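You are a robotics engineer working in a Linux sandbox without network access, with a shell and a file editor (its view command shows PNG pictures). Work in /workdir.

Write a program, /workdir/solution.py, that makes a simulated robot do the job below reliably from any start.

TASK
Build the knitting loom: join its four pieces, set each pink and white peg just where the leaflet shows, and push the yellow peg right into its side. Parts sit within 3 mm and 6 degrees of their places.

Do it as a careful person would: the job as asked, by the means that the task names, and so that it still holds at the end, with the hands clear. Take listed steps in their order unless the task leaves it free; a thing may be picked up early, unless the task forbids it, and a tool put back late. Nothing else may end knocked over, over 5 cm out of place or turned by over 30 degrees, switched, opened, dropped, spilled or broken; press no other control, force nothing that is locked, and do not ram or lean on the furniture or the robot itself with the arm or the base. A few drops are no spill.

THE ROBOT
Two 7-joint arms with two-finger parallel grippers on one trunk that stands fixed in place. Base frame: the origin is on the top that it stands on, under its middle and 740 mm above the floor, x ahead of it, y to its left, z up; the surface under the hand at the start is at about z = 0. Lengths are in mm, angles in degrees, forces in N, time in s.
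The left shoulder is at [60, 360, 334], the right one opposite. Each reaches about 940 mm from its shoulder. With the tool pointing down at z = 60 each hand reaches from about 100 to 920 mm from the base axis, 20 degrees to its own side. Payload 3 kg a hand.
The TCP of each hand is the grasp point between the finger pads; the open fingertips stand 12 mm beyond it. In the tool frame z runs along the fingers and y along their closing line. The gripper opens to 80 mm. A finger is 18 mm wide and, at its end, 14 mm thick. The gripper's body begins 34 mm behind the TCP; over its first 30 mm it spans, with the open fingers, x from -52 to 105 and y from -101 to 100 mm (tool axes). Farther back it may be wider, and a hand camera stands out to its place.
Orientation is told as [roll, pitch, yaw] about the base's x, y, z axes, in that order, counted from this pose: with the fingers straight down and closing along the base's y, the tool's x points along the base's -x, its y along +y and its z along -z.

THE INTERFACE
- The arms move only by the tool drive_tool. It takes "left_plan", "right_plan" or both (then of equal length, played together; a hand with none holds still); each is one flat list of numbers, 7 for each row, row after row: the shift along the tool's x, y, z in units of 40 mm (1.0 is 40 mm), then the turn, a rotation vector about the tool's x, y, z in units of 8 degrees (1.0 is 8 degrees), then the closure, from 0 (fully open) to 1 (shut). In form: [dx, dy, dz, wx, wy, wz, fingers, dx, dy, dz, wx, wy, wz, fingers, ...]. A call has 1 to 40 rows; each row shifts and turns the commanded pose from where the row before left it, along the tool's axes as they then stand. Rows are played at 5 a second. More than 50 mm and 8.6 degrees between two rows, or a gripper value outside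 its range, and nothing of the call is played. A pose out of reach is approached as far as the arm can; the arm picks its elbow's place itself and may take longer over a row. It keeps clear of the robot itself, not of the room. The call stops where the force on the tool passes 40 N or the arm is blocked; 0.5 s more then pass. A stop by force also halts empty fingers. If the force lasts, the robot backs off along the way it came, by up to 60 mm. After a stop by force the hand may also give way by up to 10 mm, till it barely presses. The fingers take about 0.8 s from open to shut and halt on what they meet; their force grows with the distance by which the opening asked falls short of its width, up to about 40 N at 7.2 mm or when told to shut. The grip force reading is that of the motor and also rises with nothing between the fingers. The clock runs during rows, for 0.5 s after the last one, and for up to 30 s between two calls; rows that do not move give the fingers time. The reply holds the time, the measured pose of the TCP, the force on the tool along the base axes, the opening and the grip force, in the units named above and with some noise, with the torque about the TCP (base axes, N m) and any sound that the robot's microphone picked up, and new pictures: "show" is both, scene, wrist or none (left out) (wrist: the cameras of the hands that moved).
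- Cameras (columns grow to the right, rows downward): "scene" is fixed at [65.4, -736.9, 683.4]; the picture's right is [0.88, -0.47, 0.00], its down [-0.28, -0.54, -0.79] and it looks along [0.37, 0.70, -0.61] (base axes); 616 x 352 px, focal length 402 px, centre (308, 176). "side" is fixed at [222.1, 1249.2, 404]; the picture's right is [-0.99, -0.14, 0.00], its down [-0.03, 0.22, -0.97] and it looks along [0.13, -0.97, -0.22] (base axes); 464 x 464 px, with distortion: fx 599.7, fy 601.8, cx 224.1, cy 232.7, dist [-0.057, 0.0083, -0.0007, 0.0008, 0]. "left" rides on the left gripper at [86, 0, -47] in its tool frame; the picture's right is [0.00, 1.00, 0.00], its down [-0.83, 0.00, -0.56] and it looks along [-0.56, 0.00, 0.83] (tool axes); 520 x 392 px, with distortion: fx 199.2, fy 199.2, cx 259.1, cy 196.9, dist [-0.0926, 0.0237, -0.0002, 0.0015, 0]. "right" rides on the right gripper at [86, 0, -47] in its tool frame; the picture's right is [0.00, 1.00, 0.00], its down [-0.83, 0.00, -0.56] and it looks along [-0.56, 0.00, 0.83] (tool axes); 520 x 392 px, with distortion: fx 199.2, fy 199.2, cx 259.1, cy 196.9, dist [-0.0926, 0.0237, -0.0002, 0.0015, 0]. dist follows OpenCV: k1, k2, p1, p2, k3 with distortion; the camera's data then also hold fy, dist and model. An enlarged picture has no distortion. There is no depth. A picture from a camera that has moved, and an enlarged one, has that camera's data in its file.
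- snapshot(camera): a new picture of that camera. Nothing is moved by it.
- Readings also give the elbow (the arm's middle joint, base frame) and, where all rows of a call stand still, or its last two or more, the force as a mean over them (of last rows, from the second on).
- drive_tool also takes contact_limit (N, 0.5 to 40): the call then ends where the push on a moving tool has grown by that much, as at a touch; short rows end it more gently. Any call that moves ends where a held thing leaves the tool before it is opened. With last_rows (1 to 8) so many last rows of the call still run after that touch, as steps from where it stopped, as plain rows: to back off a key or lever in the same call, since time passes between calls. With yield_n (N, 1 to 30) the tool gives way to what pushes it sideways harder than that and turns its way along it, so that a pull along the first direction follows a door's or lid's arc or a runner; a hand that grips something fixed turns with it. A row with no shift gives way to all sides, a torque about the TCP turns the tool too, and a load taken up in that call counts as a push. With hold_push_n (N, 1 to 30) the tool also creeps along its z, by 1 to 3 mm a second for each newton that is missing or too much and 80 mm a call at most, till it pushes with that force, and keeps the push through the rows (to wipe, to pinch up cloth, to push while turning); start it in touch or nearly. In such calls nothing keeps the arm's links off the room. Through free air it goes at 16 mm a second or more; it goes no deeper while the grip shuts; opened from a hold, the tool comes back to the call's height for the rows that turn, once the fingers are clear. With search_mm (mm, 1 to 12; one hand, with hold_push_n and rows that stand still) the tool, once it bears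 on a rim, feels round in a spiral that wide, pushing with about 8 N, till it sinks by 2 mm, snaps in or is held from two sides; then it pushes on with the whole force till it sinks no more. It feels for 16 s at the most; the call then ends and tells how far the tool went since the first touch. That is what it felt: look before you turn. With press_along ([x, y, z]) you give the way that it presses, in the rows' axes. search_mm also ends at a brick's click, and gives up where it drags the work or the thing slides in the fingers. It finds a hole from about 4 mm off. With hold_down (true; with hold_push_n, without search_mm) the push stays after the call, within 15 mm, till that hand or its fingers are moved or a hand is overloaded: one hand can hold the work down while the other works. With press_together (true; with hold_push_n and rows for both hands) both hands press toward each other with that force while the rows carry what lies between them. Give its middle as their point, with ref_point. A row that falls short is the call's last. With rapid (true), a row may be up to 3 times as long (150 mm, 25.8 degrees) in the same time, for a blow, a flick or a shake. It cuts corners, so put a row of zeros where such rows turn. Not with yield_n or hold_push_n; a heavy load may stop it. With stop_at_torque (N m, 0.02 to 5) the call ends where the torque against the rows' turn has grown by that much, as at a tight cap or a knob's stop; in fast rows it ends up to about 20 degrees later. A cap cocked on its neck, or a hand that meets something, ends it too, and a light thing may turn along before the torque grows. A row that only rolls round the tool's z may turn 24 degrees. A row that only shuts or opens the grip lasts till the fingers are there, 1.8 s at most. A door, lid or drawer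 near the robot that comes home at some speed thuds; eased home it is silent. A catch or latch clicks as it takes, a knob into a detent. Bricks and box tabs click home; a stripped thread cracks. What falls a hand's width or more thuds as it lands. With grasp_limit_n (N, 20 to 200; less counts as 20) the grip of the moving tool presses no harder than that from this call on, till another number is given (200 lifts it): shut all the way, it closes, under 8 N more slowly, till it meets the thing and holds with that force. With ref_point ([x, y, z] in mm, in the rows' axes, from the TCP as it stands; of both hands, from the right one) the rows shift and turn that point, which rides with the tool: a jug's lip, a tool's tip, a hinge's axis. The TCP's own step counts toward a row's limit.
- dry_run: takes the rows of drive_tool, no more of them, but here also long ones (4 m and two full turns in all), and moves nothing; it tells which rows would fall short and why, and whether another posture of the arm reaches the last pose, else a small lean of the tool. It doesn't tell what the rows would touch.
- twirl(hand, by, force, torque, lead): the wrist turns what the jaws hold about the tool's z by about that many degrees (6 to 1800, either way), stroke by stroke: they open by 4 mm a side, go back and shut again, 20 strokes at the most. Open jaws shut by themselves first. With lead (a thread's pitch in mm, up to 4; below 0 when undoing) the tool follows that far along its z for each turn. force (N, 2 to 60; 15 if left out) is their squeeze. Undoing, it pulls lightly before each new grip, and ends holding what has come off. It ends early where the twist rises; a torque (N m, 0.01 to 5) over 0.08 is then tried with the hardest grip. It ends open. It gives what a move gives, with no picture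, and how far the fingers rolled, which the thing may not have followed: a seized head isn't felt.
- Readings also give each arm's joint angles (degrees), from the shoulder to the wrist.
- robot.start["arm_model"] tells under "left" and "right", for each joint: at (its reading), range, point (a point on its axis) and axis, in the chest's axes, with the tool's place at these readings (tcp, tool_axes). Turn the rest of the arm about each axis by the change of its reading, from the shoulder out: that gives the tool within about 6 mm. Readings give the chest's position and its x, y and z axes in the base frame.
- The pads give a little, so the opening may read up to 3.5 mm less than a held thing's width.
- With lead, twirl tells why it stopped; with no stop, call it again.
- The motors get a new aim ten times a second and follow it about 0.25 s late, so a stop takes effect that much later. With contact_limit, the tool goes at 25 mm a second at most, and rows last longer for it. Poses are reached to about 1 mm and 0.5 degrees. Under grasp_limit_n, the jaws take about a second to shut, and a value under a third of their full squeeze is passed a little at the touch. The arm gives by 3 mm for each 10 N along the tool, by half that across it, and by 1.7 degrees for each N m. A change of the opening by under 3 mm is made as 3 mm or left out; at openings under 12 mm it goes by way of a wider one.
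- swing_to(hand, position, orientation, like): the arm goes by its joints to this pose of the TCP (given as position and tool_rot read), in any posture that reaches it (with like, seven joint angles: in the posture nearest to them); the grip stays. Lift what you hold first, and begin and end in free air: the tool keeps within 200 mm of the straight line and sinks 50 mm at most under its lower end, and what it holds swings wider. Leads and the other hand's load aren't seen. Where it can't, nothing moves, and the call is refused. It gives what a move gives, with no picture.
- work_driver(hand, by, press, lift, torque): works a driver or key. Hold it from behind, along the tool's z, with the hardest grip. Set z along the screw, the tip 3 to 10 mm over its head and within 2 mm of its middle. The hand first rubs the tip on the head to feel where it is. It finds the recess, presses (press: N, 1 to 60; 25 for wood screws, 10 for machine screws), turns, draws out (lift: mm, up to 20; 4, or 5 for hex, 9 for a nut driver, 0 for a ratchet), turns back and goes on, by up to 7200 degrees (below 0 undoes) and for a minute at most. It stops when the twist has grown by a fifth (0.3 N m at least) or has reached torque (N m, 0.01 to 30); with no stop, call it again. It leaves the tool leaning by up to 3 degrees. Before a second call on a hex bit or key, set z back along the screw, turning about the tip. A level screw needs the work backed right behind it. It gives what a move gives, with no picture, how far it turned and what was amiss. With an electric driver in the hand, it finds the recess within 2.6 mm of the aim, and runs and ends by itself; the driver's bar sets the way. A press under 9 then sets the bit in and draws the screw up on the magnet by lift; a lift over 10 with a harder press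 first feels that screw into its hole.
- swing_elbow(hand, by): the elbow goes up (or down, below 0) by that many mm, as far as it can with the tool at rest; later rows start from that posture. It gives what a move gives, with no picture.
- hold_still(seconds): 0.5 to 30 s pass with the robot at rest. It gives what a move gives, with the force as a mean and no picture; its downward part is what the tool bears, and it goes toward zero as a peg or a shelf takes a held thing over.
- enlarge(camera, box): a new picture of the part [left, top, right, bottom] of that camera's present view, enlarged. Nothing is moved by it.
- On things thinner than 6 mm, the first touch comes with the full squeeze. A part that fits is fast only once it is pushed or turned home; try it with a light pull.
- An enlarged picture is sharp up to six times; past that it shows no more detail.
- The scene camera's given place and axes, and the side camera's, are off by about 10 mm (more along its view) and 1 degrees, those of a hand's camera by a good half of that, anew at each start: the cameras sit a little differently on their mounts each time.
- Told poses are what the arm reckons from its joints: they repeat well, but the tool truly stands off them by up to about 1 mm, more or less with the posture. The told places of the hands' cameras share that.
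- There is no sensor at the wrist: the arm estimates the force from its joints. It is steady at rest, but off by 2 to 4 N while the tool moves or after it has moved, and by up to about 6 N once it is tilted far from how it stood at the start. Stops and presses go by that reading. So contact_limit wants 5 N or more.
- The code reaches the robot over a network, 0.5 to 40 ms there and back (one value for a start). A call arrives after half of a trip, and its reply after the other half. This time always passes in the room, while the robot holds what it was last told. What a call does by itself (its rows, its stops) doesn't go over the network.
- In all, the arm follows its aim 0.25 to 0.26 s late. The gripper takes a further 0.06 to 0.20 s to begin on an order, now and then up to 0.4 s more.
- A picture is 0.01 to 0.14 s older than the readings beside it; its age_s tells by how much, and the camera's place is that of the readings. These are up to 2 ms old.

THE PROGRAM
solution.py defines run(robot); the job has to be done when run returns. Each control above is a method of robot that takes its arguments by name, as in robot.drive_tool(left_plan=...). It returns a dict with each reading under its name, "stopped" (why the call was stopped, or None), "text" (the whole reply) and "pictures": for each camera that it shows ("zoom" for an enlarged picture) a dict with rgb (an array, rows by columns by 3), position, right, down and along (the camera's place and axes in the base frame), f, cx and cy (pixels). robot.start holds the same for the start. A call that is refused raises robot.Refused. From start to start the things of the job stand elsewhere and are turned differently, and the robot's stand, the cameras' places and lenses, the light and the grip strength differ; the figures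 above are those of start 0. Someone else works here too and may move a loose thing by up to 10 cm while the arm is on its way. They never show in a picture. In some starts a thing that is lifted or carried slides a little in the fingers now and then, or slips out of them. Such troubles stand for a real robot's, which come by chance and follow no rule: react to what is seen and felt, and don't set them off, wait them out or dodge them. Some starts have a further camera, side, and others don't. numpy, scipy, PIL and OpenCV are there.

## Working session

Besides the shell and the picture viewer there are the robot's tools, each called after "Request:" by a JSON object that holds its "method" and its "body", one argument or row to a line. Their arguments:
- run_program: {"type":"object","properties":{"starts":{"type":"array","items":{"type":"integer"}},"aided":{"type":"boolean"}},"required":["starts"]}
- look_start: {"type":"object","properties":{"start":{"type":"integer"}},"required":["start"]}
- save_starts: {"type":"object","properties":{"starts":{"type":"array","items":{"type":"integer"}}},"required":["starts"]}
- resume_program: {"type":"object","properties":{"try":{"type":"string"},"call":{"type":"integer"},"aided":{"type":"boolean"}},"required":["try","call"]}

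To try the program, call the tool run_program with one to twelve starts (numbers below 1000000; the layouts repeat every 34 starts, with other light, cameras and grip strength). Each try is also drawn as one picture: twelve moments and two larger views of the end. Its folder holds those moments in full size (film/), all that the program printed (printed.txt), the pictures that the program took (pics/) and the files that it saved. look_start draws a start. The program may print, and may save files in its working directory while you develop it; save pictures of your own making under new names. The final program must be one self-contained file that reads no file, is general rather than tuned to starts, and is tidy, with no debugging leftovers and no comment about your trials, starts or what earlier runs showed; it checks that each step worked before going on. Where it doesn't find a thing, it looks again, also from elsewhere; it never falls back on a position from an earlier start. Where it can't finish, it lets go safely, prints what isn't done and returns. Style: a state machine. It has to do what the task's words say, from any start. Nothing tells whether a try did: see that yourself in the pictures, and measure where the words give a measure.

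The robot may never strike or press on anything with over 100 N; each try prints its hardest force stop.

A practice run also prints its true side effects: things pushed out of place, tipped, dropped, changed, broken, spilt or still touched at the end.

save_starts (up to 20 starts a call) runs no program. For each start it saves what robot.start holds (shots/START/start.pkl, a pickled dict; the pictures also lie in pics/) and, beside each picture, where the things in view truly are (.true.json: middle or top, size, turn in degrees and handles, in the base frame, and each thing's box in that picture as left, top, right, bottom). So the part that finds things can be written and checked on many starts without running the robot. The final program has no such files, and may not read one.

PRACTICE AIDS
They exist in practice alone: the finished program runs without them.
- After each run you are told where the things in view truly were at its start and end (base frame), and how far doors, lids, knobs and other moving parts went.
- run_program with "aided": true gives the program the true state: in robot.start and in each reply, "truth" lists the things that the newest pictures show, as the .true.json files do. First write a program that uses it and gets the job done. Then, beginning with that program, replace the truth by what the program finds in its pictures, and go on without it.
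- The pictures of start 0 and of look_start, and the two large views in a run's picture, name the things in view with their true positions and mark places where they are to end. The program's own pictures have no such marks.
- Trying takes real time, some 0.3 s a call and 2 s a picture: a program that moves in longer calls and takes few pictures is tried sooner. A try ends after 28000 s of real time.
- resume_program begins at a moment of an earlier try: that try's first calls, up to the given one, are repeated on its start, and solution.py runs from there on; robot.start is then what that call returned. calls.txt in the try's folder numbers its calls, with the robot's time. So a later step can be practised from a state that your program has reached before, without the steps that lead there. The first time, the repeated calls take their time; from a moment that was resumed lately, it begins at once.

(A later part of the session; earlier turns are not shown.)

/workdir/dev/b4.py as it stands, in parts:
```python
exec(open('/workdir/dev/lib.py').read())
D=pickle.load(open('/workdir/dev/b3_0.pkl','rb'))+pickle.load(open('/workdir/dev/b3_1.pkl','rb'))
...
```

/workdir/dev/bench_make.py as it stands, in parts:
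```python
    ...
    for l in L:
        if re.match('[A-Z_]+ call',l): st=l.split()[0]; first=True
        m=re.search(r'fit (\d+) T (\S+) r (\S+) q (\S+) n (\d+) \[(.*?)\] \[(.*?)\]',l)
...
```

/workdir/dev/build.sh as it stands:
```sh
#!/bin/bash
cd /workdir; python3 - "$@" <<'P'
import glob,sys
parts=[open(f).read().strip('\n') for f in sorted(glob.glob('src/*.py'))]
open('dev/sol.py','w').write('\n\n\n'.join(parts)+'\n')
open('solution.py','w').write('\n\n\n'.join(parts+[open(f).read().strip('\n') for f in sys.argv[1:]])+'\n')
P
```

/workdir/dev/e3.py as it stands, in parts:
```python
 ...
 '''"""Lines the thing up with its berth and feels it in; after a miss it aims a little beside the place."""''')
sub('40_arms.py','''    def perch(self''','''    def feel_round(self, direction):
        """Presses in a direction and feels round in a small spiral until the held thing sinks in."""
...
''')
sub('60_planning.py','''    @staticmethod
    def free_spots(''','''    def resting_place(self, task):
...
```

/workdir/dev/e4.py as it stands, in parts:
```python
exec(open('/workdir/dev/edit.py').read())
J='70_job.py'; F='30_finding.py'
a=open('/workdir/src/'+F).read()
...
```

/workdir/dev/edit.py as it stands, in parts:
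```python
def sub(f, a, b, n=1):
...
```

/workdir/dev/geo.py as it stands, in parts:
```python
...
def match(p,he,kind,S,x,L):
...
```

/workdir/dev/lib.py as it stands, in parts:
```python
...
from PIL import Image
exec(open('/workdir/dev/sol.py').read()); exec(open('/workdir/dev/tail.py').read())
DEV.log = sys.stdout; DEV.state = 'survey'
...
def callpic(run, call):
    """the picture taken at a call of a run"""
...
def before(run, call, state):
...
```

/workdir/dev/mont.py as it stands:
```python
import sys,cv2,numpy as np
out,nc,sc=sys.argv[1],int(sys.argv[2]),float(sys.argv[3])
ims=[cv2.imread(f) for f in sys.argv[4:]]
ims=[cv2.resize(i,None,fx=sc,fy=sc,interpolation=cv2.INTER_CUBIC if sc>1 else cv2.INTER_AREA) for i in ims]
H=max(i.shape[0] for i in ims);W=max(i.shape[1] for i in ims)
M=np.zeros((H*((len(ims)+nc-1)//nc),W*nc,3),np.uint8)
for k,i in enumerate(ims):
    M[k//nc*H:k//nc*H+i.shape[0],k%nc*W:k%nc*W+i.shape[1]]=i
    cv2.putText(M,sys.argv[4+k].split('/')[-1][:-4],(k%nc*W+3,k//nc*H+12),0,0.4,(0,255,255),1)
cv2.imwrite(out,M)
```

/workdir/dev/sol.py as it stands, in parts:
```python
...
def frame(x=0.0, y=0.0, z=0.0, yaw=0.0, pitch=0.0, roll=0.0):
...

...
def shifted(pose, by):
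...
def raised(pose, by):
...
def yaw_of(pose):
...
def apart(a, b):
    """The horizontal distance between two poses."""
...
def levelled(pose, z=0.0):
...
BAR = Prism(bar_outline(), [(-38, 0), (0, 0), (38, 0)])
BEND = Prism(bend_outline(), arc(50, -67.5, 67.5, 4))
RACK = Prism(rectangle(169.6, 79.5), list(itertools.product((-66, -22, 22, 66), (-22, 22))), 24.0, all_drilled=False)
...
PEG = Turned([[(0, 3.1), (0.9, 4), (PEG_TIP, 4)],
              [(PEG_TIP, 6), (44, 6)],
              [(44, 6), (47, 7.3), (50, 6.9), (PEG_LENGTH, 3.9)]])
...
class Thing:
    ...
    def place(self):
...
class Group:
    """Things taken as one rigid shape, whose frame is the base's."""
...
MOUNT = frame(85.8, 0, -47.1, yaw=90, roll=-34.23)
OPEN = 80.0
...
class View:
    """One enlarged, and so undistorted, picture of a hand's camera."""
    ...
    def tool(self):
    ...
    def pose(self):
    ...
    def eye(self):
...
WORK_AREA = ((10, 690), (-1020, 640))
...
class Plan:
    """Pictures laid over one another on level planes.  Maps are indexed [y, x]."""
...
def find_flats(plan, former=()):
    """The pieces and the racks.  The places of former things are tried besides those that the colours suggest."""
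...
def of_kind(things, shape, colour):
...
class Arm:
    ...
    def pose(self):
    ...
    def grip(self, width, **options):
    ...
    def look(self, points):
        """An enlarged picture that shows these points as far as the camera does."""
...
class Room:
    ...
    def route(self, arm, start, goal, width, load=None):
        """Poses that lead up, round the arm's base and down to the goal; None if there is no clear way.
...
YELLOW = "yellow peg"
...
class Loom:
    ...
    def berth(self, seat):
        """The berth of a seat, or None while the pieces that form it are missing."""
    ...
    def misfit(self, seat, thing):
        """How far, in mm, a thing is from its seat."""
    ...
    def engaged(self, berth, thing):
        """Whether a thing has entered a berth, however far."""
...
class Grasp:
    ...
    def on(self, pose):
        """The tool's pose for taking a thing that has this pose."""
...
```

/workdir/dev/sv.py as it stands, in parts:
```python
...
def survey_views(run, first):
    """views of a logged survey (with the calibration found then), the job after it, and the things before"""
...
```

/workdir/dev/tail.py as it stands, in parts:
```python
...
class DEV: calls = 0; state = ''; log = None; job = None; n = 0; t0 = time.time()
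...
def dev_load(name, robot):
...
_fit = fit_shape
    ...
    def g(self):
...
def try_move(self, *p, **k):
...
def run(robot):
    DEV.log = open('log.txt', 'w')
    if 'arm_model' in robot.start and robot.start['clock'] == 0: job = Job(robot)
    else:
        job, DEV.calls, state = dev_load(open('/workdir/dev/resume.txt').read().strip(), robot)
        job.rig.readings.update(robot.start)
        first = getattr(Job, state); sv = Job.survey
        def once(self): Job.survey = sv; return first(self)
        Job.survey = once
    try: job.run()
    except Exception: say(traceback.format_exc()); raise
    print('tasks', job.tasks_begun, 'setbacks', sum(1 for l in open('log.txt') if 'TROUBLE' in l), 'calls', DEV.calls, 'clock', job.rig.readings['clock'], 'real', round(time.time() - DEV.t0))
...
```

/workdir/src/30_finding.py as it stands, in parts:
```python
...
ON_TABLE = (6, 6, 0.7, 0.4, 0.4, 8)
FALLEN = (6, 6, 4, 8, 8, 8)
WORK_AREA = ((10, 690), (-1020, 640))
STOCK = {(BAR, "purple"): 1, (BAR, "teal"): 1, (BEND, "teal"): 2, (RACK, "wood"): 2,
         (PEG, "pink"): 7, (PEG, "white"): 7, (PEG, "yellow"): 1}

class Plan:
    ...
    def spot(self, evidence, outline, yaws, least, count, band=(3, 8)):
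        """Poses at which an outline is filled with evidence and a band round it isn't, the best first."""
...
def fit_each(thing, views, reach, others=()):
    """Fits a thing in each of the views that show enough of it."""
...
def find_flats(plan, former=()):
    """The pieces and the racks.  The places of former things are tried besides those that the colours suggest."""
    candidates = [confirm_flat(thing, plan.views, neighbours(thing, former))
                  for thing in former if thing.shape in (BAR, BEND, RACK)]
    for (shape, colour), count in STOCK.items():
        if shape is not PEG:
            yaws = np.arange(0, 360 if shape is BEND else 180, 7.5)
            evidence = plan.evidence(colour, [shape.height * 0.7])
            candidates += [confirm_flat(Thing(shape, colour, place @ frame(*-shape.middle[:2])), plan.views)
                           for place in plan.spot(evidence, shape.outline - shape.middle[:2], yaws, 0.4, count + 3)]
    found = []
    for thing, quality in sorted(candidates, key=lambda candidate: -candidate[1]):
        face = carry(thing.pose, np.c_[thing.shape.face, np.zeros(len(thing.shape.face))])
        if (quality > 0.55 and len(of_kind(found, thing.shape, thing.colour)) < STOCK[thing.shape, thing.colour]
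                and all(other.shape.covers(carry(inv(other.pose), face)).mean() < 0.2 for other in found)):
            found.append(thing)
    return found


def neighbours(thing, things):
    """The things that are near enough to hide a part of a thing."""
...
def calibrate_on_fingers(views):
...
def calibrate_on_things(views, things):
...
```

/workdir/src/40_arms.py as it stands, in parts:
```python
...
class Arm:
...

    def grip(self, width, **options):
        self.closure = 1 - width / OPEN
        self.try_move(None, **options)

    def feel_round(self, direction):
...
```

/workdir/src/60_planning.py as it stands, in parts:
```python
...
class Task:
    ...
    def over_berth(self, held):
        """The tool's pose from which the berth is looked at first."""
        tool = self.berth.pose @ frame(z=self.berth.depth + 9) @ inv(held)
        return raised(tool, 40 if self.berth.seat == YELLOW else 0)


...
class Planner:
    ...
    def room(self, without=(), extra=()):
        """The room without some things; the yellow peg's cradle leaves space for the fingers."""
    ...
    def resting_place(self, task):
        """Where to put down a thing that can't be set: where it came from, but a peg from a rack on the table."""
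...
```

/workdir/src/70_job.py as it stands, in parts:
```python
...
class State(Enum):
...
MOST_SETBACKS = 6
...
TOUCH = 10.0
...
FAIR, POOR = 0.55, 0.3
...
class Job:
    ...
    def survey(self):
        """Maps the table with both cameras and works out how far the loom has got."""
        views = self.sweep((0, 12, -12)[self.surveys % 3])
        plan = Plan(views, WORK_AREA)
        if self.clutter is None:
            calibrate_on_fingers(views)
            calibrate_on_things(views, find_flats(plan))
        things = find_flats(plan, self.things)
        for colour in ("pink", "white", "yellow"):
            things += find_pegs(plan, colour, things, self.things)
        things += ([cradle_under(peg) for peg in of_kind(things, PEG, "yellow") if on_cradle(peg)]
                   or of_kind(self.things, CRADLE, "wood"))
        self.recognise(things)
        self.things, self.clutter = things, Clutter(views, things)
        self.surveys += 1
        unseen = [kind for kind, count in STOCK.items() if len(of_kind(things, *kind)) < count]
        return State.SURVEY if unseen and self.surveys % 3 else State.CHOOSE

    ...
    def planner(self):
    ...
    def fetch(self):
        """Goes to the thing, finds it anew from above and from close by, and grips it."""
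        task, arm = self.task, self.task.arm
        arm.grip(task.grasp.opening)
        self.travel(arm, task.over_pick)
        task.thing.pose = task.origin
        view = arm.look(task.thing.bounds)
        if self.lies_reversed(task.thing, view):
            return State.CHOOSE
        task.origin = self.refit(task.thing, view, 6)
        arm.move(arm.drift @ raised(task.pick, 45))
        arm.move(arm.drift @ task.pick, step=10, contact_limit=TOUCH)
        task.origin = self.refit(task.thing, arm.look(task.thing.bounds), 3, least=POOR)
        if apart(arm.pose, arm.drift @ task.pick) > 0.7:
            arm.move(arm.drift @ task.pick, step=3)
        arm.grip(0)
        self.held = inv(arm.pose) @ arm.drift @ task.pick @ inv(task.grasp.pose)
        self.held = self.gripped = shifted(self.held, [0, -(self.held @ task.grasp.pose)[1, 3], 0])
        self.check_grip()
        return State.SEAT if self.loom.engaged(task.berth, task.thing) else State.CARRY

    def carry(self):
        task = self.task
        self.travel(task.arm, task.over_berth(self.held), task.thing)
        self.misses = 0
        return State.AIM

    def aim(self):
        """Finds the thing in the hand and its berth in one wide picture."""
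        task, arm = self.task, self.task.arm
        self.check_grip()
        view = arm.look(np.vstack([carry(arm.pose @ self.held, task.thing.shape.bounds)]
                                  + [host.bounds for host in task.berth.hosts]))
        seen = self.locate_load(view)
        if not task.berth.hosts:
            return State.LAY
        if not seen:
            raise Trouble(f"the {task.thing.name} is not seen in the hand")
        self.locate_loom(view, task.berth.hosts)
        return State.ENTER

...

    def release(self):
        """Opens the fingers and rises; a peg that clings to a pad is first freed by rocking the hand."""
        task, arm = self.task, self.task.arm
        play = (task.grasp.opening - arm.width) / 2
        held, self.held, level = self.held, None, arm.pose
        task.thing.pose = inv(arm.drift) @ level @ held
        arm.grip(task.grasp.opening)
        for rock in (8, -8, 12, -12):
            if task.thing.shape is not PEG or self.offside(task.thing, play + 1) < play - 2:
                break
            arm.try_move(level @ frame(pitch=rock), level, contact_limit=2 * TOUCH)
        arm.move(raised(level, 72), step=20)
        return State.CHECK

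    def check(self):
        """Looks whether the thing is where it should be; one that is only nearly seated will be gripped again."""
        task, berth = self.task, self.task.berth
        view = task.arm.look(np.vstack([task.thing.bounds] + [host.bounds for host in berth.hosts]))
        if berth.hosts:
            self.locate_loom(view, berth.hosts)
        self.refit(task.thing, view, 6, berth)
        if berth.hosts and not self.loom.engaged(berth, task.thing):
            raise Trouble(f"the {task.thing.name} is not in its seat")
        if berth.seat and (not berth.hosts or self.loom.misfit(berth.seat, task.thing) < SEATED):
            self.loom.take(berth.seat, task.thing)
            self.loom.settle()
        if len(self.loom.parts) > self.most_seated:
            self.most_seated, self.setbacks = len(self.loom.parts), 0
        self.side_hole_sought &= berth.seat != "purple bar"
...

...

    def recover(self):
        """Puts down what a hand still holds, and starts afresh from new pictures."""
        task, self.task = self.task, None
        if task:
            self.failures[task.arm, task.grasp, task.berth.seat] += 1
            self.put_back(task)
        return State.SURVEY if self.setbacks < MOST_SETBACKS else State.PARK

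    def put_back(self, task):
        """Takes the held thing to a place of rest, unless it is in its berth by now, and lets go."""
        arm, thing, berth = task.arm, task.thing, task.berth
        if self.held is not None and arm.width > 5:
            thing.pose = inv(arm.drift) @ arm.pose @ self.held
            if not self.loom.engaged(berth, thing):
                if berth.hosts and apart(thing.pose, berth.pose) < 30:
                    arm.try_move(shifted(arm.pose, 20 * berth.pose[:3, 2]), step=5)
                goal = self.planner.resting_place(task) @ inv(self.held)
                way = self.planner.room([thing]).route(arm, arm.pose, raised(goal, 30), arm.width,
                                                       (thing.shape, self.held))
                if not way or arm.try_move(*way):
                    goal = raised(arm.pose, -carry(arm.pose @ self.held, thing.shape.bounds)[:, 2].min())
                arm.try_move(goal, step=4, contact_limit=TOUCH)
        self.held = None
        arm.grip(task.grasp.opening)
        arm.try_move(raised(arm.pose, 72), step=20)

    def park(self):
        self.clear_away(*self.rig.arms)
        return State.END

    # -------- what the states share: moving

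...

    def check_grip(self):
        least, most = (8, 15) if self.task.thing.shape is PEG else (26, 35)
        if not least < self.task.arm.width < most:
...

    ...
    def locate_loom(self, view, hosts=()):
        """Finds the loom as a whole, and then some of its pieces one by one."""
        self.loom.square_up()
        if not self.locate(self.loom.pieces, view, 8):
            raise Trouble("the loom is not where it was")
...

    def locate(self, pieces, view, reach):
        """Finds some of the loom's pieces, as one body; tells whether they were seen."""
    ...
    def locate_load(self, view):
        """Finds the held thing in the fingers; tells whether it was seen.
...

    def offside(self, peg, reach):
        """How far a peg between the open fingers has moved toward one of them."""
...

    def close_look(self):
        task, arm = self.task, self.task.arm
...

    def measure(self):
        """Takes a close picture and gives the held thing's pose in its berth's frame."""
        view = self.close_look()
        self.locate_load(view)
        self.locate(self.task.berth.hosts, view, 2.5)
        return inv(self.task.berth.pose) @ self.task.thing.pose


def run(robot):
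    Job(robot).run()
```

View /tmp/m.jpg

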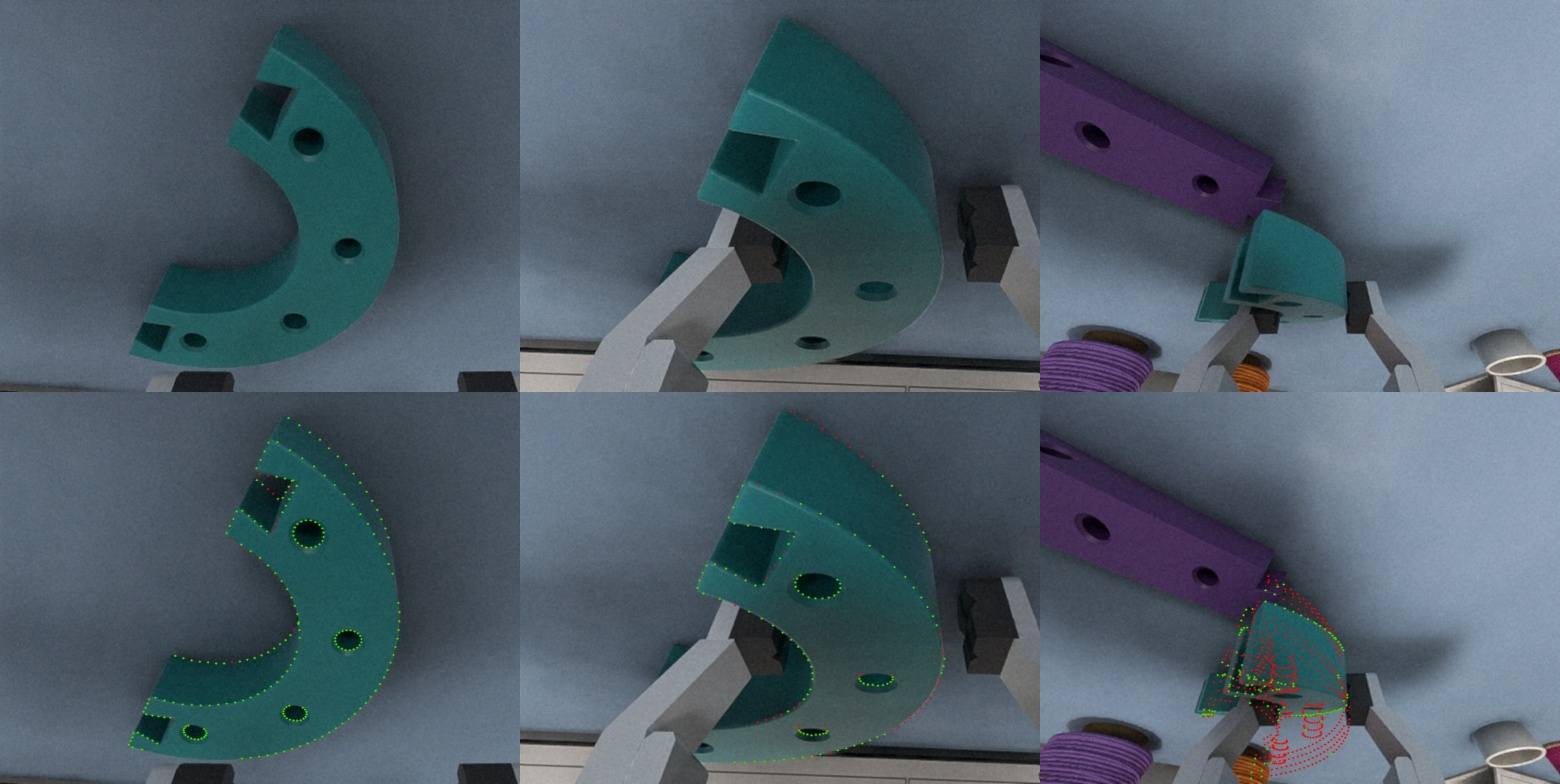

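```bash
cd /workdir && cat > /tmp/t1.py <<'E'
exec(open('/workdir/dev/sv.py').read())
V,job,former=survey_views('038_start45',565)
for nm,j in (('former',former),('after',job)):
    print(nm,[(t.name,t.place.round(1),round(yaw_of(t.pose),1)) for t in j.things if t.shape in (BAR,BEND)], list(j.loom.parts))
L=job.loom
tb=of_kind(job.things,BAR,'teal')[0]
print('misfit',L.misfit('teal bar',tb), L.berth('teal bar').pose[:3,3])
P=Plan(V,WORK_AREA)
_c=confirm_flat
def confirm_flat(g,v,o=()):
    t,q=_c(g,v,o); print(g.name,g.place.round(),round(yaw_of(g.pose)),'->',t.place.round(1),round(yaw_of(t.pose),1),round(q,2),len(o)); return t,q
find_flats(P,former.things)
E
python /tmp/t1.py
```

```text
former [('teal bend', array([374.2, 271.4,  11. ]), 121.6), ('teal bend', array([468.4, 117.9,  11. ]), -58.4), ('teal bar', array([463.9, 220.8,  11. ]), -58.4), ('purple bar', array([378.7, 168.5,  11. ]), -58.4)] ['purple bar', 'right bend', 'left bend', 'teal bar', 'pink peg 6', 'pink peg 1', 'pink peg 3', 'pink peg 2', 'pink peg 4', 'pink peg 7', 'pink peg 5', 'white peg 1', 'white peg 3', 'white peg 5', 'white peg 7', 'white peg 4', 'white peg 2', 'white peg 6']
after [('purple bar', array([391.1, 176.2,  11. ]), -55.4), ('teal bend', array([382.3, 278.3,  11. ]), 122.9), ('teal bar', array([467.5, 225.5,  11. ]), -70.5), ('teal bend', array([479.8, 128.1,  11. ]), -62.5)] ['purple bar', 'right bend', 'left bend', 'pink peg 1', 'white peg 1', 'pink peg 2', 'white peg 2', 'pink peg 3', 'white peg 3', 'pink peg 4', 'pink peg 6', 'white peg 6', 'pink peg 7', 'white peg 7']
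misfit 25.632643988489967 [475.35 228.97   0.  ]
teal bend [374. 271.  11.] 122 -> [382.3 278.3  11. ] 122.9 0.7 14
teal bend [468. 118.  11.] -58 -> [479.6 128.   11. ] -62.8 0.61 15
teal bar [464. 221.  11.] -58 -> [468.4 223.7  11. ] -70.5 0.65 18
wood bar [ 334. -630.   12.] 0 -> [ 332.9 -628.5   12. ] 0.3 0.81 1
purple bar [379. 169.  11.] -58 -> [391.1 176.1  11. ] -55.4 0.72 18
wood bar [394. -50.  12.] 153 -> [392.4 -50.7  12. ] 153.2 0.9 4
purple bar [392. 176.  11.] 128 -> [391.1 176.1  11. ] 124.6 0.7 0
purple bar [670. 194.  11.] 90 -> [668.4 197.4  11. ] 88.5 0.26 0
purple bar [672. 218.  11.] 90 -> [671.6 220.9  11. ] 95.5 0.31 0
purple bar [378. 196.  11.] 128 -> [373.5 201.7  11. ] 124.5 0.55 0
teal bend [384. 280.  11.] 120 -> [382.4 278.3  11. ] 123.0 0.59 0
teal bend [416. 280.  11.] 60 -> [412.5 281.   11. ] 67.1 0.44 0
wood bar [ 334. -630.   12.] 0 -> [ 332.9 -628.5   12. ] 0.3 0.81 0
wood bar [392. -50.  12.] 150 -> [392.4 -50.7  12. ] 153.2 0.9 0
wood bar [  94. -978.   12.] 0 -> [  96.3 -982.3   12. ] 0.3 0.33 0
wood bar [282. 554.  12.] 98 -> [284.7 555.8  12. ] 103.2 0.17 0
wood bar [ 370. -630.   12.] 0 -> [ 373.1 -628.3   12. ] 0.3 0.54 0
```

```bash
cd /workdir && cat dev/edit.py && cat > /tmp/e.py <<'E'
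exec(open('/workdir/dev/edit.py').read())
sub('30_finding.py','''WORK_AREA = ((10, 690), (-1020, 640))
''','''WORK_AREA = ((10, 690), (-1020, 640))
WHOLE_TABLE = ((-60, 720), (-1100, 900))
''')
sub('30_finding.py',open('/workdir/src/30_finding.py').read().split('def confirm_flat')[1].split('    found = []\n')[0],'''(guess, views, reach, play, others=()):
    """The piece or rack within `reach` of a guessed one, and how well it fits views that disagree by `play` mm."""
    fit = fit_shape(guess.shape, [guess.colour], guess.pose, views, ON_TABLE, reach, others)
    thing = replace(guess, pose=levelled(fit.pose))
    return thing, np.mean([fit.quality for fit in fit_each(thing, views, play, others)] or [0])


def flat_guesses(plan, shape, colour, count):
    yaws = np.arange(0, 360 if shape is BEND else 180, 7.5)
    evidence = plan.evidence(colour, [shape.height * 0.7])
    return [Thing(shape, colour, place @ frame(*-shape.middle[:2]))
            for place in plan.spot(evidence, shape.outline - shape.middle[:2], yaws, 0.4, count)]


def follow_loom(plan, parts):
    """Moves the parts of a loom, as one body, to where the pictures show it best."""
    pieces = [part for part in parts if part.shape is not PEG]
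    motions = [np.eye(4)] + [bar.pose @ frame(yaw=turn) @ inv(levelled(of_kind(parts, BAR, "purple")[0].pose))
                             for bar in flat_guesses(plan, BAR, "purple", 2) for turn in (0, 180)]
    fits = [fit_shape(Group(pieces), {piece.colour for piece in pieces}, motion, plan.views, ON_TABLE, 10,
                      [replace(part, pose=motion @ part.pose) for part in parts if part.shape is PEG])
            for motion in motions]
    best = max(fits, key=lambda fit: fit.quality)
    for part in parts if best.quality > 0.4 else []:
        part.pose = levelled(best.pose) @ part.pose


def find_flats(plan, play, former=()):
    """The pieces and the racks.  The places of former things are tried besides those that the colours suggest."""
    candidates = [confirm_flat(thing, plan.views, 4, play, neighbours(thing, former))
                  for thing in former if thing.shape in (BAR, BEND, RACK)]
    candidates += [confirm_flat(guess, plan.views, 14, play) for (shape, colour), count in STOCK.items()
                   if shape is not PEG for guess in flat_guesses(plan, shape, colour, count + 3)]
''')
sub('70_job.py','''        plan = Plan(views, WORK_AREA)
        if self.clutter is None:
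            calibrate_on_fingers(views)
            calibrate_on_things(views, find_flats(plan))
        things = find_flats(plan, self.things)
''','''        plan = Plan(views, WHOLE_TABLE if self.surveys % 3 else WORK_AREA)
        if self.clutter is None:
            calibrate_on_fingers(views)
            calibrate_on_things(views, find_flats(plan, 14))
        if len(self.loom.pieces) > 1:
            follow_loom(plan, list(self.loom.parts.values()))
        things = find_flats(plan, 5, self.things)
''')
E
python /tmp/e.py; bash dev/build.sh dev/tail.py; cat > /tmp/t1.py <<'E'
exec(open('/workdir/dev/sv.py').read())
V,job,former=survey_views('038_start45',565)
P=Plan(V,WORK_AREA)
_c=confirm_flat
def confirm_flat(g,v,r,p,o=()):
    t,q=_c(g,v,r,p,o); print(g.name,g.place.round(),round(yaw_of(g.pose)),'->',t.place.round(1),round(yaw_of(t.pose),1),round(q,2),len(o)); return t,q
_f=fit_shape
def fit_shape(s,*a,**k):
    f=_f(s,*a,**k)
    if isinstance(s,Group): print('  G',f.quality,f.sought,carry(f.pose,s.middle),yaw_of(f.pose))
    return f
t=time.time();follow_loom(P,list(former.loom.parts.values()));print(time.time()-t)
print([(t.name,t.place.round(1),round(yaw_of(t.pose),1)) for t in find_flats(P,5,former.things)],time.time()-t)
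E
python /tmp/t1.py
```

```text
def sub(f, a, b, n=1):
    f = '/workdir/src/' + f if '/' not in f else f
    s = open(f).read(); assert s.count(a) >= 1, (f, a); assert s.count(a) == 1 or n != 1, ('ambiguous', f, a); open(f, 'w').write(s.replace(a, b, n))
  G 0.31953673818112777 5267 [427.82 200.68  17.86] -3.0463810183925846
  G 0.269677214183495 6289 [350.28 147.23  18.37] -176.92836655104003
  G 0.7258572752548657 5395 [432.42 204.16  18.11] 3.0322559708201187
  G 0.08201560193970062 4743 [617.78 198.26  18.88] 147.5267854673803
  G 0.14797136038186157 3771 [715.93 196.49  17.65] -31.139105443518936
5.495959758758545
teal bend [381. 278.  11.] 125 -> [381.1 277.7  11. ] 125.1 0.74 14
teal bend [483. 130.  11.] -55 -> [483.1 130.   11. ] -55.9 0.81 15
teal bar [473. 233.  11.] -55 -> [473.  232.9  11. ] -55.4 0.81 18
wood bar [ 334. -630.   12.] 0 -> [ 332.9 -628.5   12. ] 0.3 0.86 1
purple bar [391. 176.  11.] -55 -> [391.2 176.1  11. ] -55.4 0.82 18
wood bar [394. -50.  12.] 153 -> [392.4 -50.7  12. ] 153.2 0.9 1
purple bar [392. 176.  11.] 128 -> [391.1 176.1  11. ] 124.6 0.7 0
purple bar [670. 194.  11.] 90 -> [668.4 197.4  11. ] 88.5 0.26 0
purple bar [672. 218.  11.] 90 -> [671.6 220.9  11. ] 95.5 0.31 0
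purple bar [378. 196.  11.] 128 -> [373.5 201.7  11. ] 124.5 0.52 0
teal bend [384. 280.  11.] 120 -> [382.4 278.3  11. ] 123.0 0.62 0
teal bend [416. 280.  11.] 60 -> [412.5 281.   11. ] 67.1 0.48 0
wood bar [ 334. -630.   12.] 0 -> [ 332.9 -628.5   12. ] 0.3 0.87 0
wood bar [392. -50.  12.] 150 -> [392.4 -50.7  12. ] 153.2 0.9 0
wood bar [  94. -978.   12.] 0 -> [  96.3 -982.3   12. ] 0.3 0.33 0
wood bar [282. 554.  12.] 98 -> [284.7 555.8  12. ] 103.2 0.12 0
wood bar [ 370. -630.   12.] 0 -> [ 373.1 -628.3   12. ] 0.3 0.54 0
[('wood bar', array([392.4, -50.7,  12. ]), 153.2), ('wood bar', array([ 332.9, -628.5,   12. ]), 0.3), ('purple bar', array([391.2, 176.1,  11. ]), -55.4), ('teal bend', array([483.1, 130. ,  11. ]), -55.9), ('teal bar', array([473. , 232.9,  11. ]), -55.4), ('teal bend', array([381.1, 277.7,  11. ]), 125.1)] 11.739269256591797
```

```bash
cd /workdir && cat > /tmp/e.py <<'E'
exec(open('/workdir/dev/edit.py').read())
sub('70_job.py','WHOLE_TABLE if self.surveys % 3 else WORK_AREA','WHOLE_TABLE if self.surveys else WORK_AREA')
E
python /tmp/e.py; bash dev/build.sh dev/tail.py; ls runs | tr '\n' ' '; grep -l "^  rock" runs/*/log.txt; du -sh runs; df -h /workdir | tail -1
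```

```text
003_start11 004_start11 005_start11 006_start11 007_start11 008_start11 009_start0 009_start14 009_start23 009_start4 010_start0 010_start1 010_start10 010_start12 010_start14 010_start17 010_start2 010_start22 010_start23 010_start25 010_start4 010_start8 011_start4 012_start4 013_start4 014_start4 015_start4 016_start4 017_start4 018_start4 019_start4 020_start4 021_start4 022_start4 023_start4 024_start4 025_start4 026_start4 027_start4 028_start4 029_start11 029_start4 030_start11 030_start25 030_start4 030_start9 031_start4 032_start4 033_start4 034_start4 035_start25 036_start25 037_start37 037_start41 037_start43 037_start44 037_start48 037_start56 037_start57 037_start63 038_start45 038_start60 038_start64 038_start67 038_start75 038_start77 038_start90 038_start91 runs/037_start48/log.txt
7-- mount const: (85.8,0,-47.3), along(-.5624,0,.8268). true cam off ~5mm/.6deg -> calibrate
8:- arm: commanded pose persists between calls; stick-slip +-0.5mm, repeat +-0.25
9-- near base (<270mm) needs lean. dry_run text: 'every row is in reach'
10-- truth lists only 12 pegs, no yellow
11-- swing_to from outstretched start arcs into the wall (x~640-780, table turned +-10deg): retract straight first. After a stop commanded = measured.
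--
3.3G	runs
/dev/vda        252G  4.8G   77G   6% /
```

```bash
cd /workdir && cat > dev/b7.py <<'E'
"""cling test on logged release pictures"""
exec(open('/workdir/dev/lib.py').read())
import re
cases=[]
for f in sorted(glob.glob('/workdir/runs/03[78]*/log.txt')):
    run=f.split('/')[-2]; st=''
    for l in open(f):
        if re.match('[A-Z_]+ call',l): st=l.split()[0]
        if st=='RELEASE' and l.startswith('      fit') and ' T ' in l: cases.append((run,int(l.split()[1])))
out=[]
for run,call in cases:
    try: job=before(run,call,'carry')
    except Exception as e: continue
    t=job.task
    if not hasattr(t.arm.camera,'mount'): t.arm.camera.mount=MOUNT
    v=View(callpic(run,call),t.arm.camera,None,t.grasp.opening)
    peg=replace(t.thing,pose=v.tool@job.held); play=(t.grasp.opening-11.3)/2
    if run=='038_start77' and call==199: peg.pose=raised(peg.pose,-3)
    fits=[_fit(PEG,[peg.colour],shifted(peg.pose,s*play*v.tool[:3,1]),[v],(2,2,2,4,4,4),3,(),v.tool) for s in (0,-1,1)]
    off=[v.tool[:3,1]@(carry(f.pose,[0,0,34])-carry(peg.pose,[0,0,34])) for f in fits]
    q=[f.quality for f in fits]; k=int(np.argmax(q))
    out.append((q[0],max(q[1:]),off[k]))
    if q[0]<.45 or abs(off[k])>2 or max([qq for qq,o in zip(q,off) if abs(o)>3]+[0])>q[0]-.2: print(run,call,peg.colour,np.round(q,2),np.round(off,1),flush=True)
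print(len(out))
E
python dev/b7.py
```

```text
037_start37 707 yellow [0.12 0.1  0.07] [-2.8 -6.9  7.4]
037_start43 279 pink [0.29 0.05 0.11] [ 0.1 -3.8  4.9]
037_start43 397 white [0.33 0.03 0.07] [ 0.2 -4.6  3.3]
037_start43 471 white [0.25 0.18 0.07] [ 0.2 -4.3  5.8]
037_start44 215 pink [0.41 0.17 0.08] [ 0.1 -2.6  2.7]
037_start44 628 yellow [0.42 0.04 0.06] [-0.9 -7.3  7.2]
037_start48 227 pink [0.44 0.12 0.08] [-0.1 -1.8  3.3]
037_start48 386 white [0.32 0.3  0.04] [ 0.3 -1.1  4.1]
037_start48 460 white [0.36 0.04 0.22] [ 0.5 -5.1  1.5]
037_start48 483 white [0.34 0.21 0.18] [ 0.5 -1.5  1.2]
037_start56 317 pink [0.34 0.05 0.08] [-0.6 -6.   4.3]
037_start56 625 white [0.45 0.05 0.09] [ 0.3 -6.4  4.6]
037_start56 825 white [0.43 0.08 0.15] [-0.1 -4.6  4.5]
037_start56 853 yellow [0.39 0.08 0.06] [ 0.8 -6.1  5.9]
037_start57 399 pink [0.31 0.08 0.07] [ 0.3 -6.1  6.3]
037_start63 563 white [0.27 0.1  0.12] [ 0.7 -3.1  4.7]
038_start45 561 yellow [0.12 0.07 0.07] [ 1.4 -7.3  7.8]
038_start45 818 yellow [0.35 0.16 0.15] [ 0.8 -8.4  8.6]
038_start60 244 pink [0.43 0.04 0.06] [ 0.  -4.1  4.9]
038_start60 569 yellow [0.42 0.09 0.13] [-0.6 -7.4  7.4]
038_start75 437 white [0.38 0.14 0.11] [-0.2 -4.6  4.4]
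038_start75 512 white [0.42 0.09 0.07] [ 0.4 -4.7  5.7]
038_start75 606 yellow [0.4  0.05 0.05] [ 0.3 -7.3  7.6]
038_start77 199 pink [0.14 0.14 0.62] [ 3.7 -6.3  6. ]
038_start90 369 pink [0.44 0.11 0.29] [-0.3 -7.3  1.8]
038_start90 655 yellow [0.37 0.09 0.06] [ 1.1 -7.8  6.1]
200
```

```bash
cd /workdir && cat > /tmp/e.py <<'E'
exec(open('/workdir/dev/edit.py').read())
J='70_job.py'
src=open('/workdir/src/70_job.py').read()
def between(a,b): 
    s=open('/workdir/src/70_job.py').read(); i=s.index(a); return s[i:s.index(b,i)]
sub(J,between('    def release(self):','    def check(self):'),'''    def release(self):
        self.let_go()
        return State.CHECK

''')
sub(J,between('    def recover(self):','    def park(self):'),'''    def recover(self):
        """Puts down what a hand still holds, or what has stuck to a pad, and starts afresh from new pictures."""
        task = self.task
        if task:
            self.failures[task.arm, task.grasp, task.berth.seat] += 1
            for _ in range(3):
                if self.held is not None and task.arm.width > 5:
                    self.put_back()
                self.let_go()
                task.arm.grip(0)
                if task.arm.width < 5:
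                    break
                self.held = inv(task.grasp.pose)
        self.task = None
        return State.SURVEY if self.setbacks < MOST_SETBACKS else State.PARK

    def put_back(self):
        """Takes the held thing to a place of rest, unless it is in its berth by now."""
        arm, thing, berth = self.task.arm, self.task.thing, self.task.berth
        thing.pose = inv(arm.drift) @ arm.pose @ self.held
        if self.loom.engaged(berth, thing):
            return
        if berth.hosts and apart(thing.pose, berth.pose) < 30:
            arm.try_move(shifted(arm.pose, 20 * berth.pose[:3, 2]), step=5)
        goal = self.planner.resting_place(self.task) @ inv(self.held)
        way = self.planner.room([thing]).route(arm, arm.pose, raised(goal, 30), arm.width, (thing.shape, self.held))
        if not way or arm.try_move(*way):
            goal = raised(arm.pose, -carry(arm.pose @ self.held, thing.shape.bounds)[:, 2].min())
        arm.try_move(goal, step=4, contact_limit=TOUCH)

''')
sub(J,'''    def check_grip(self):
''','''    def let_go(self):
        """Opens the fingers and rises; a peg that clings to a pad is first freed by rocking the hand."""
        thing, arm, opening = self.task.thing, self.task.arm, self.task.grasp.opening
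        held, self.held, level, width = self.held, None, arm.pose, arm.width
        arm.grip(opening)
        if held is not None and width > 5:
            thing.pose = inv(arm.drift) @ level @ held
            for rock in (8, -8, 12, -12):
                if thing.shape is not PEG or not self.clings(thing, (opening - width) / 2):
                    break
                arm.try_move(level @ frame(pitch=rock), level, contact_limit=2 * TOUCH)
        arm.try_move(raised(level, 72), step=20)

    def check_grip(self):
''')
sub(J,between('    def offside(self','    def close_look(self):'),'''    def clings(self, peg, play):
        """Whether a peg between the open fingers is seen at one of the pads rather than midway."""
        view = self.task.arm.look(peg.bounds)
        across, others = view.tool[:3, 1], neighbours(peg, self.loom.parts.values())
        fit = max((fit_shape(PEG, [peg.colour], shifted(peg.pose, side * play * across), [view], (2, 2, 2, 4, 4, 4), 3,
                             others, view.tool) for side in (0, -1, 1)), key=lambda fit: fit.quality)
        return fit.quality > POOR and abs(across @ (carry(fit.pose, PEG.middle) - peg.place)) > play / 2

    def wide_look(self):
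        task, arm = self.task, self.task.arm
        return arm.look(np.vstack([carry(arm.pose @ self.held, task.thing.shape.bounds)]
                                  + [host.bounds for host in task.berth.hosts]))

''')
sub(J,between('    def measure(self):','\n\ndef run(robot)'),'''    def measure(self):
        """The held thing's pose in its berth's frame, from a close picture if that shows enough of the loom."""
        berth, found = self.task.berth, False
        if berth.seat != YELLOW:
            view = self.close_look()
            self.locate_load(view)
            found = self.locate(berth.hosts, view, 2.5)
        if not found:
            view = self.wide_look()
            self.locate_load(view)
            self.locate_loom(view, berth.hosts)
        return inv(berth.pose) @ self.task.thing.pose
''')
sub(J,between('''        task, arm = self.task, self.task.arm
        self.check_grip()
        view = arm.look(''','        seen = self.locate_load'),'''        task = self.task
        self.check_grip()
        view = self.wide_look()
''')
sub(J,'''        if not self.locate(self.loom.pieces, view, 8):''','''        if not any(self.locate(self.loom.pieces, view, reach) for reach in (8, 20)):''')
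sub('60_planning.py','''        return raised(tool, 40 if self.berth.seat == YELLOW else 0)''','''        return raised(tool, 40 if self.berth.seat == YELLOW else 0 if self.thing.shape is PEG else 15)''')
E
python /tmp/e.py; bash dev/build.sh dev/tail.py; python -c "import solution"; grep -h 'G .* r 2.5' runs/03[78]*/log.txt | awk '$8<0.5' | head -30; grep -h 'G .* r 8' runs/03[78]*/log.txt | awk '$8<0.6' | head; ls runs/038_start77/st01[7-9]* runs/038_start45/st05[34]*
```

```text
      fit 689 G purple r 2.5 q 0.07 n 54 [ 0.01 -0.55  0.28] [-0.19 -0.14 -0.65]
      fit 520 G teal r 2.5 q 0.47 n 60 [ 0.17  0.23 -0.4 ] [-0.28  0.08  0.79]
      fit 397 G purple r 2.5 q 0.48 n 13 [-0.05 -0.01 -0.  ] [ 0.02  0.01 -0.91]
      fit 444 G teal r 2.5 q 0.12 n 93 [-0.98 -0.14 -0.84] [ 0.16 -0.39 -0.78]
      fit 452 G teal r 2.5 q 0.22 n 92 [-1.03  0.54 -0.92] [ 0.15 -0.32 -1.06]
      fit 460 G teal r 2.5 q 0.35 n 95 [-0.69  0.4  -1.09] [ 0.01 -0.17 -0.91]
      fit 498 G teal r 2.5 q 0.25 n 96 [-1.47 -0.18 -1.22] [-0.25  0.22 -0.23]
      fit 525 G teal r 2.5 q 0.34 n 65 [-0.28 -0.64 -1.37] [0.31 0.19 0.21]
      fit 615 G teal r 2.5 q 0.3 n 79 [-0.35 -2.6  -0.75] [ 0.07 -0.28  0.34]
      fit 616 G teal r 2.5 q 0.2 n 74 [ 0.13 -0.23 -1.1 ] [ 0.26 -0.58 -1.11]
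      fit 618 G teal r 2.5 q 0.17 n 65 [ 0.11 -1.12 -0.57] [ 0.21 -0.5  -0.29]
      fit 639 G teal r 2.5 q 0.48 n 81 [-0.12 -0.46 -0.89] [ 0.31 -0.6   0.43]
      fit 657 G teal r 2.5 q 0.39 n 80 [-0.59 -0.92 -0.91] [ 0.56 -0.42  0.39]
      fit 658 G teal r 2.5 q 0.36 n 78 [-0.4  -1.17 -0.9 ] [ 0.18 -0.57  0.28]
      fit 660 G teal r 2.5 q 0.48 n 67 [ 0.17 -1.04 -1.06] [ 0.83 -0.37  0.06]
      fit 782 G teal r 2.5 q 0.42 n 106 [ 0.92 -0.32 -1.59] [-0.06 -0.5  -0.58]
      fit 790 G teal r 2.5 q 0.49 n 104 [ 0.76 -0.43 -2.2 ] [ 0.13 -0.83 -0.17]
      fit 806 G teal r 2.5 q 0.32 n 99 [ 1.41 -0.07 -0.94] [ 0.03  0.4  -1.03]
      fit 807 G teal r 2.5 q 0.33 n 98 [ 1.08 -0.03 -1.13] [-0.06  0.31 -0.74]
      fit 809 G teal r 2.5 q 0.23 n 81 [ 1.36 -0.64 -1.04] [-0.24  0.25  0.11]
      fit 561 G teal r 2.5 q 0.49 n 49 [ 0.78  0.38 -0.32] [0.1  0.49 0.14]
      fit 559 G purple r 2.5 q 0.02 n 46 [0.19 0.13 0.17] [-0.01  0.01  0.  ]
      fit 574 G purple+teal r 8 q 0.56 n 303 [ 0.25  0.14 -0.26] [ 0.09  0.08 -0.2 ]
      fit 580 G purple+teal r 8 q 0.56 n 286 [ 0.19 -0.09 -0.21] [ 0.05  0.2  -0.01]
      fit 654 G purple+teal r 8 q 0.53 n 245 [-0.92 -0.88 -0.53] [-0.33  0.01 -0.56]
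      fit 186 G purple+teal r 8 q 0.49 n 679 [ 0.55 -0.34 -2.18] [0.21 0.03 0.28]
      fit 427 G purple+teal r 8 q 0.59 n 307 [ 0.53 -3.54 -1.02] [-0.51  0.03 -0.72]
      fit 454 G purple+teal r 8 q 0.55 n 465 [-0.03 -0.34 -1.69] [-0.64 -0.25  0.07]
      fit 470 G purple+teal r 8 q 0.57 n 460 [-0.33 -0.21 -1.49] [-0.68 -0.3  -0.  ]
      fit 486 G purple+teal r 8 q 0.53 n 460 [ 0.06 -0.59 -1.57] [-0.63 -0.35  0.21]
      fit 505 G purple+teal r 8 q 0.46 n 375 [-0.62 -3.52 -0.02] [0.06 0.06 0.73]
      fit 622 G purple+teal r 8 q 0.52 n 329 [ 0.39 -1.31 -1.09] [-1.05  0.64  0.66]
runs/038_start45/st0533_choose.pkl
runs/038_start45/st0534_fetch.pkl
runs/038_start45/st0542_carry.pkl
runs/038_start77/st0171_choose.pkl
runs/038_start77/st0175_fetch.pkl
runs/038_start77/st0182_carry.pkl
```

```bash
cd /workdir && cat > /tmp/e.py <<'E'
exec(open('/workdir/dev/edit.py').read())
sub('40_arms.py','''    def grip(self, width, **options):
        self.closure = 1 - width / OPEN
        self.try_move(None, **options)
''','''    def grip(self, width):
        """Sends the fingers to an opening; a jolt halts them, and they are then sent on."""
        self.closure = 1 - width / OPEN
        if self.try_move(None):
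            self.try_move(None)
''')
sub('/workdir/dev/tail.py','''        job, DEV.calls, state = dev_load(open('/workdir/dev/resume.txt').read().strip(), robot)
''','''        words = open('/workdir/dev/resume.txt').read().split()
        job, DEV.calls, state = dev_load(words[0], robot)
        if len(words) > 1: globals()['MOST_TASKS'] = job.tasks_begun + int(words[1])
        if len(words) > 2: exec(open(words[2]).read(), globals())
''')
E
python /tmp/e.py; bash dev/build.sh dev/tail.py; echo "/workdir/runs/038_start77/st0182_carry.pkl 0" > dev/resume.txt
```

```text
(no output)
```

Request:
{"method": "resume_program", "body": {
  "try": "038_start77",
  "call": 182
}}

```text
start 77: the program ran to its end; ended at 306 s after 30 calls; force stops 0; side effects: none; picture: runs/039_start77/film.png
truly, at the start (base frame, mm): knitting loom bar middle [213.0, -254.0, 11.0], turned 132.0 degrees; knitting loom bar middle [219.0, -402.0, 11.0], turned -57.0 degrees; knitting loom bend middle [361.0, -271.0, 11.0], turned -101.0 degrees; knitting loom bend middle [415.0, -514.0, 11.0], turned -90.0 degrees; loom peg middle [66.0, -184.0, 26.0], turned 152.0 degrees; loom peg middle [280.0, -78.0, 36.0], turned -113.0 degrees; loom peg middle [338.0, -55.0, 36.0], turned -113.0 degrees; loom peg middle [321.0, -95.0, 36.0], turned -113.0 degrees; loom peg middle [379.0, -72.0, 36.0], turned -113.0 degrees; loom peg middle [361.0, -113.0, 36.0], turned -113.0 degrees; loom peg middle [419.0, -90.0, 36.0], turned -113.0 degrees; loom peg middle [246.0, -723.0, 36.0], turned -92.0 degrees; loom peg middle [107.0, -685.0, 26.0], turned 58.0 degrees; loom peg middle [236.0, -640.0, 26.0], turned -63.0 degrees; loom peg middle [288.0, -769.0, 36.0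], turned -92.0 degrees; loom peg middle [334.0, -726.0, 36.0], turned -92.0 degrees
truly, at the end (base frame, mm): knitting loom bar middle [407.0, 142.0, 11.0], turned 45.0 degrees; knitting loom bar middle [337.0, 214.0, 11.0], turned 45.0 degrees; knitting loom bend middle [308.0, 115.0, 11.0], turned -136.0 degrees; knitting loom bend middle [436.0, 241.0, 11.0], turned 44.0 degrees; loom peg middle [311.0, 92.0, 34.0], turned 162.0 degrees; loom peg middle [280.0, -78.0, 36.0], turned -113.0 degrees; loom peg middle [338.0, -55.0, 36.0], turned -113.0 degrees; loom peg middle [321.0, -95.0, 36.0], turned -113.0 degrees; loom peg middle [379.0, -72.0, 36.0], turned -113.0 degrees; loom peg middle [361.0, -113.0, 36.0], turned -113.0 degrees; loom peg middle [419.0, -90.0, 36.0], turned -113.0 degrees; loom peg middle [246.0, -723.0, 36.0], turned -92.0 degrees; loom peg middle [107.0, -685.0, 26.0], turned 58.0 degrees; loom peg middle [236.0, -640.0, 26.0], turned -63.0 degrees; loom peg middle [288.0, -769.0, 36.0], turned -92.0 degrees; loom peg middle [334.0, -726.0, 36.0], turned -92.0 degrees
Not done: pink peg 1, white peg 1, pink peg 2, white peg 2, pink peg 3, white peg 3, pink peg 4, white peg 4, pink peg 5, white peg 5, pink peg 6, white peg 6, white peg 7, yellow peg
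tasks 6 setbacks 0 calls 212 clock 306.3 real 219
```

```bash
cd /workdir && awk '/RELEASE/,/PARK/' runs/039_start77/log.txt | cut -c1-200; cd runs/039_start77; python ../../dev/mont.py /tmp/m.jpg 3 0.62 d0*release.jpg d0*check.jpg
```

```text
RELEASE call 199 clock 293.3 real 208
      fit 201 T pink r 3 q 0.13 n 91 [ 0.89 -4.09  1.25] [1.36 0.17 0.86]
      fit 201 T pink r 3 q 0.86 n 80 [ 1.46  1.01 -1.09] [-2.77 -0.49  0.28]
      fit 201 T pink r 3 q 0.42 n 78 [0.09 0.22 0.24] [-2.7   5.58 -1.34]
  rock
      fit 203 T pink r 3 q 0.05 n 99 [ 0.56 -0.4   0.71] [-2.38  1.05 -0.09]
      fit 203 T pink r 3 q 0.89 n 79 [ 1.29  0.29 -0.66] [-2.62 -1.21 -2.87]
      fit 203 T pink r 3 q 0.16 n 76 [ 0.12 -0.15 -0.03] [-0.22 -1.12 -0.39]
  rock
      fit 205 T pink r 3 q 0.15 n 97 [ 0.93 -3.35  1.3 ] [ 4.15 -0.61 -0.6 ]
      fit 205 T pink r 3 q 0.47 n 80 [-0.18  1.62  0.12] [-0.98 -2.55  0.27]
      fit 205 T pink r 3 q 0.21 n 77 [ 0.09  0.   -0.26] [-0.75 -1.87  1.1 ]
  rock
      fit 207 T pink r 3 q 0.14 n 94 [ 0.66 -4.02  1.58] [ 3.98 -0.4  -0.73]
      fit 207 T pink r 3 q 0.83 n 102 [ 0.19  1.49 -0.53] [ 0.51 -0.92  1.96]
      fit 207 T pink r 3 q 0.28 n 75 [-0.81  0.56  0.51] [ 1.04  4.05 -0.38]
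  rock
CHECK call 209 clock 301.0 real 217
      fit 210 G purple+teal r 8 q 0.88 n 460 [-2.96 -2.66  0.1 ] [-0.1   0.1  -0.82]
      fit 210 G teal r 2 q 0.85 n 220 [ 0.01 -0.13  0.05] [ 0.23 -0.21 -0.04]
      fit 210 T pink r 6 q 0.99 n 86 [ 0.57  0.04 -0.5 ] [-0.11  0.32  0.  ]
  seated pink peg 7 misfit 0.53 [ 0.22  0.36 -0.5 ]
CHOOSE call 210 clock 301.0 real 217
PARK call 210 clock 301.0 real 217
```

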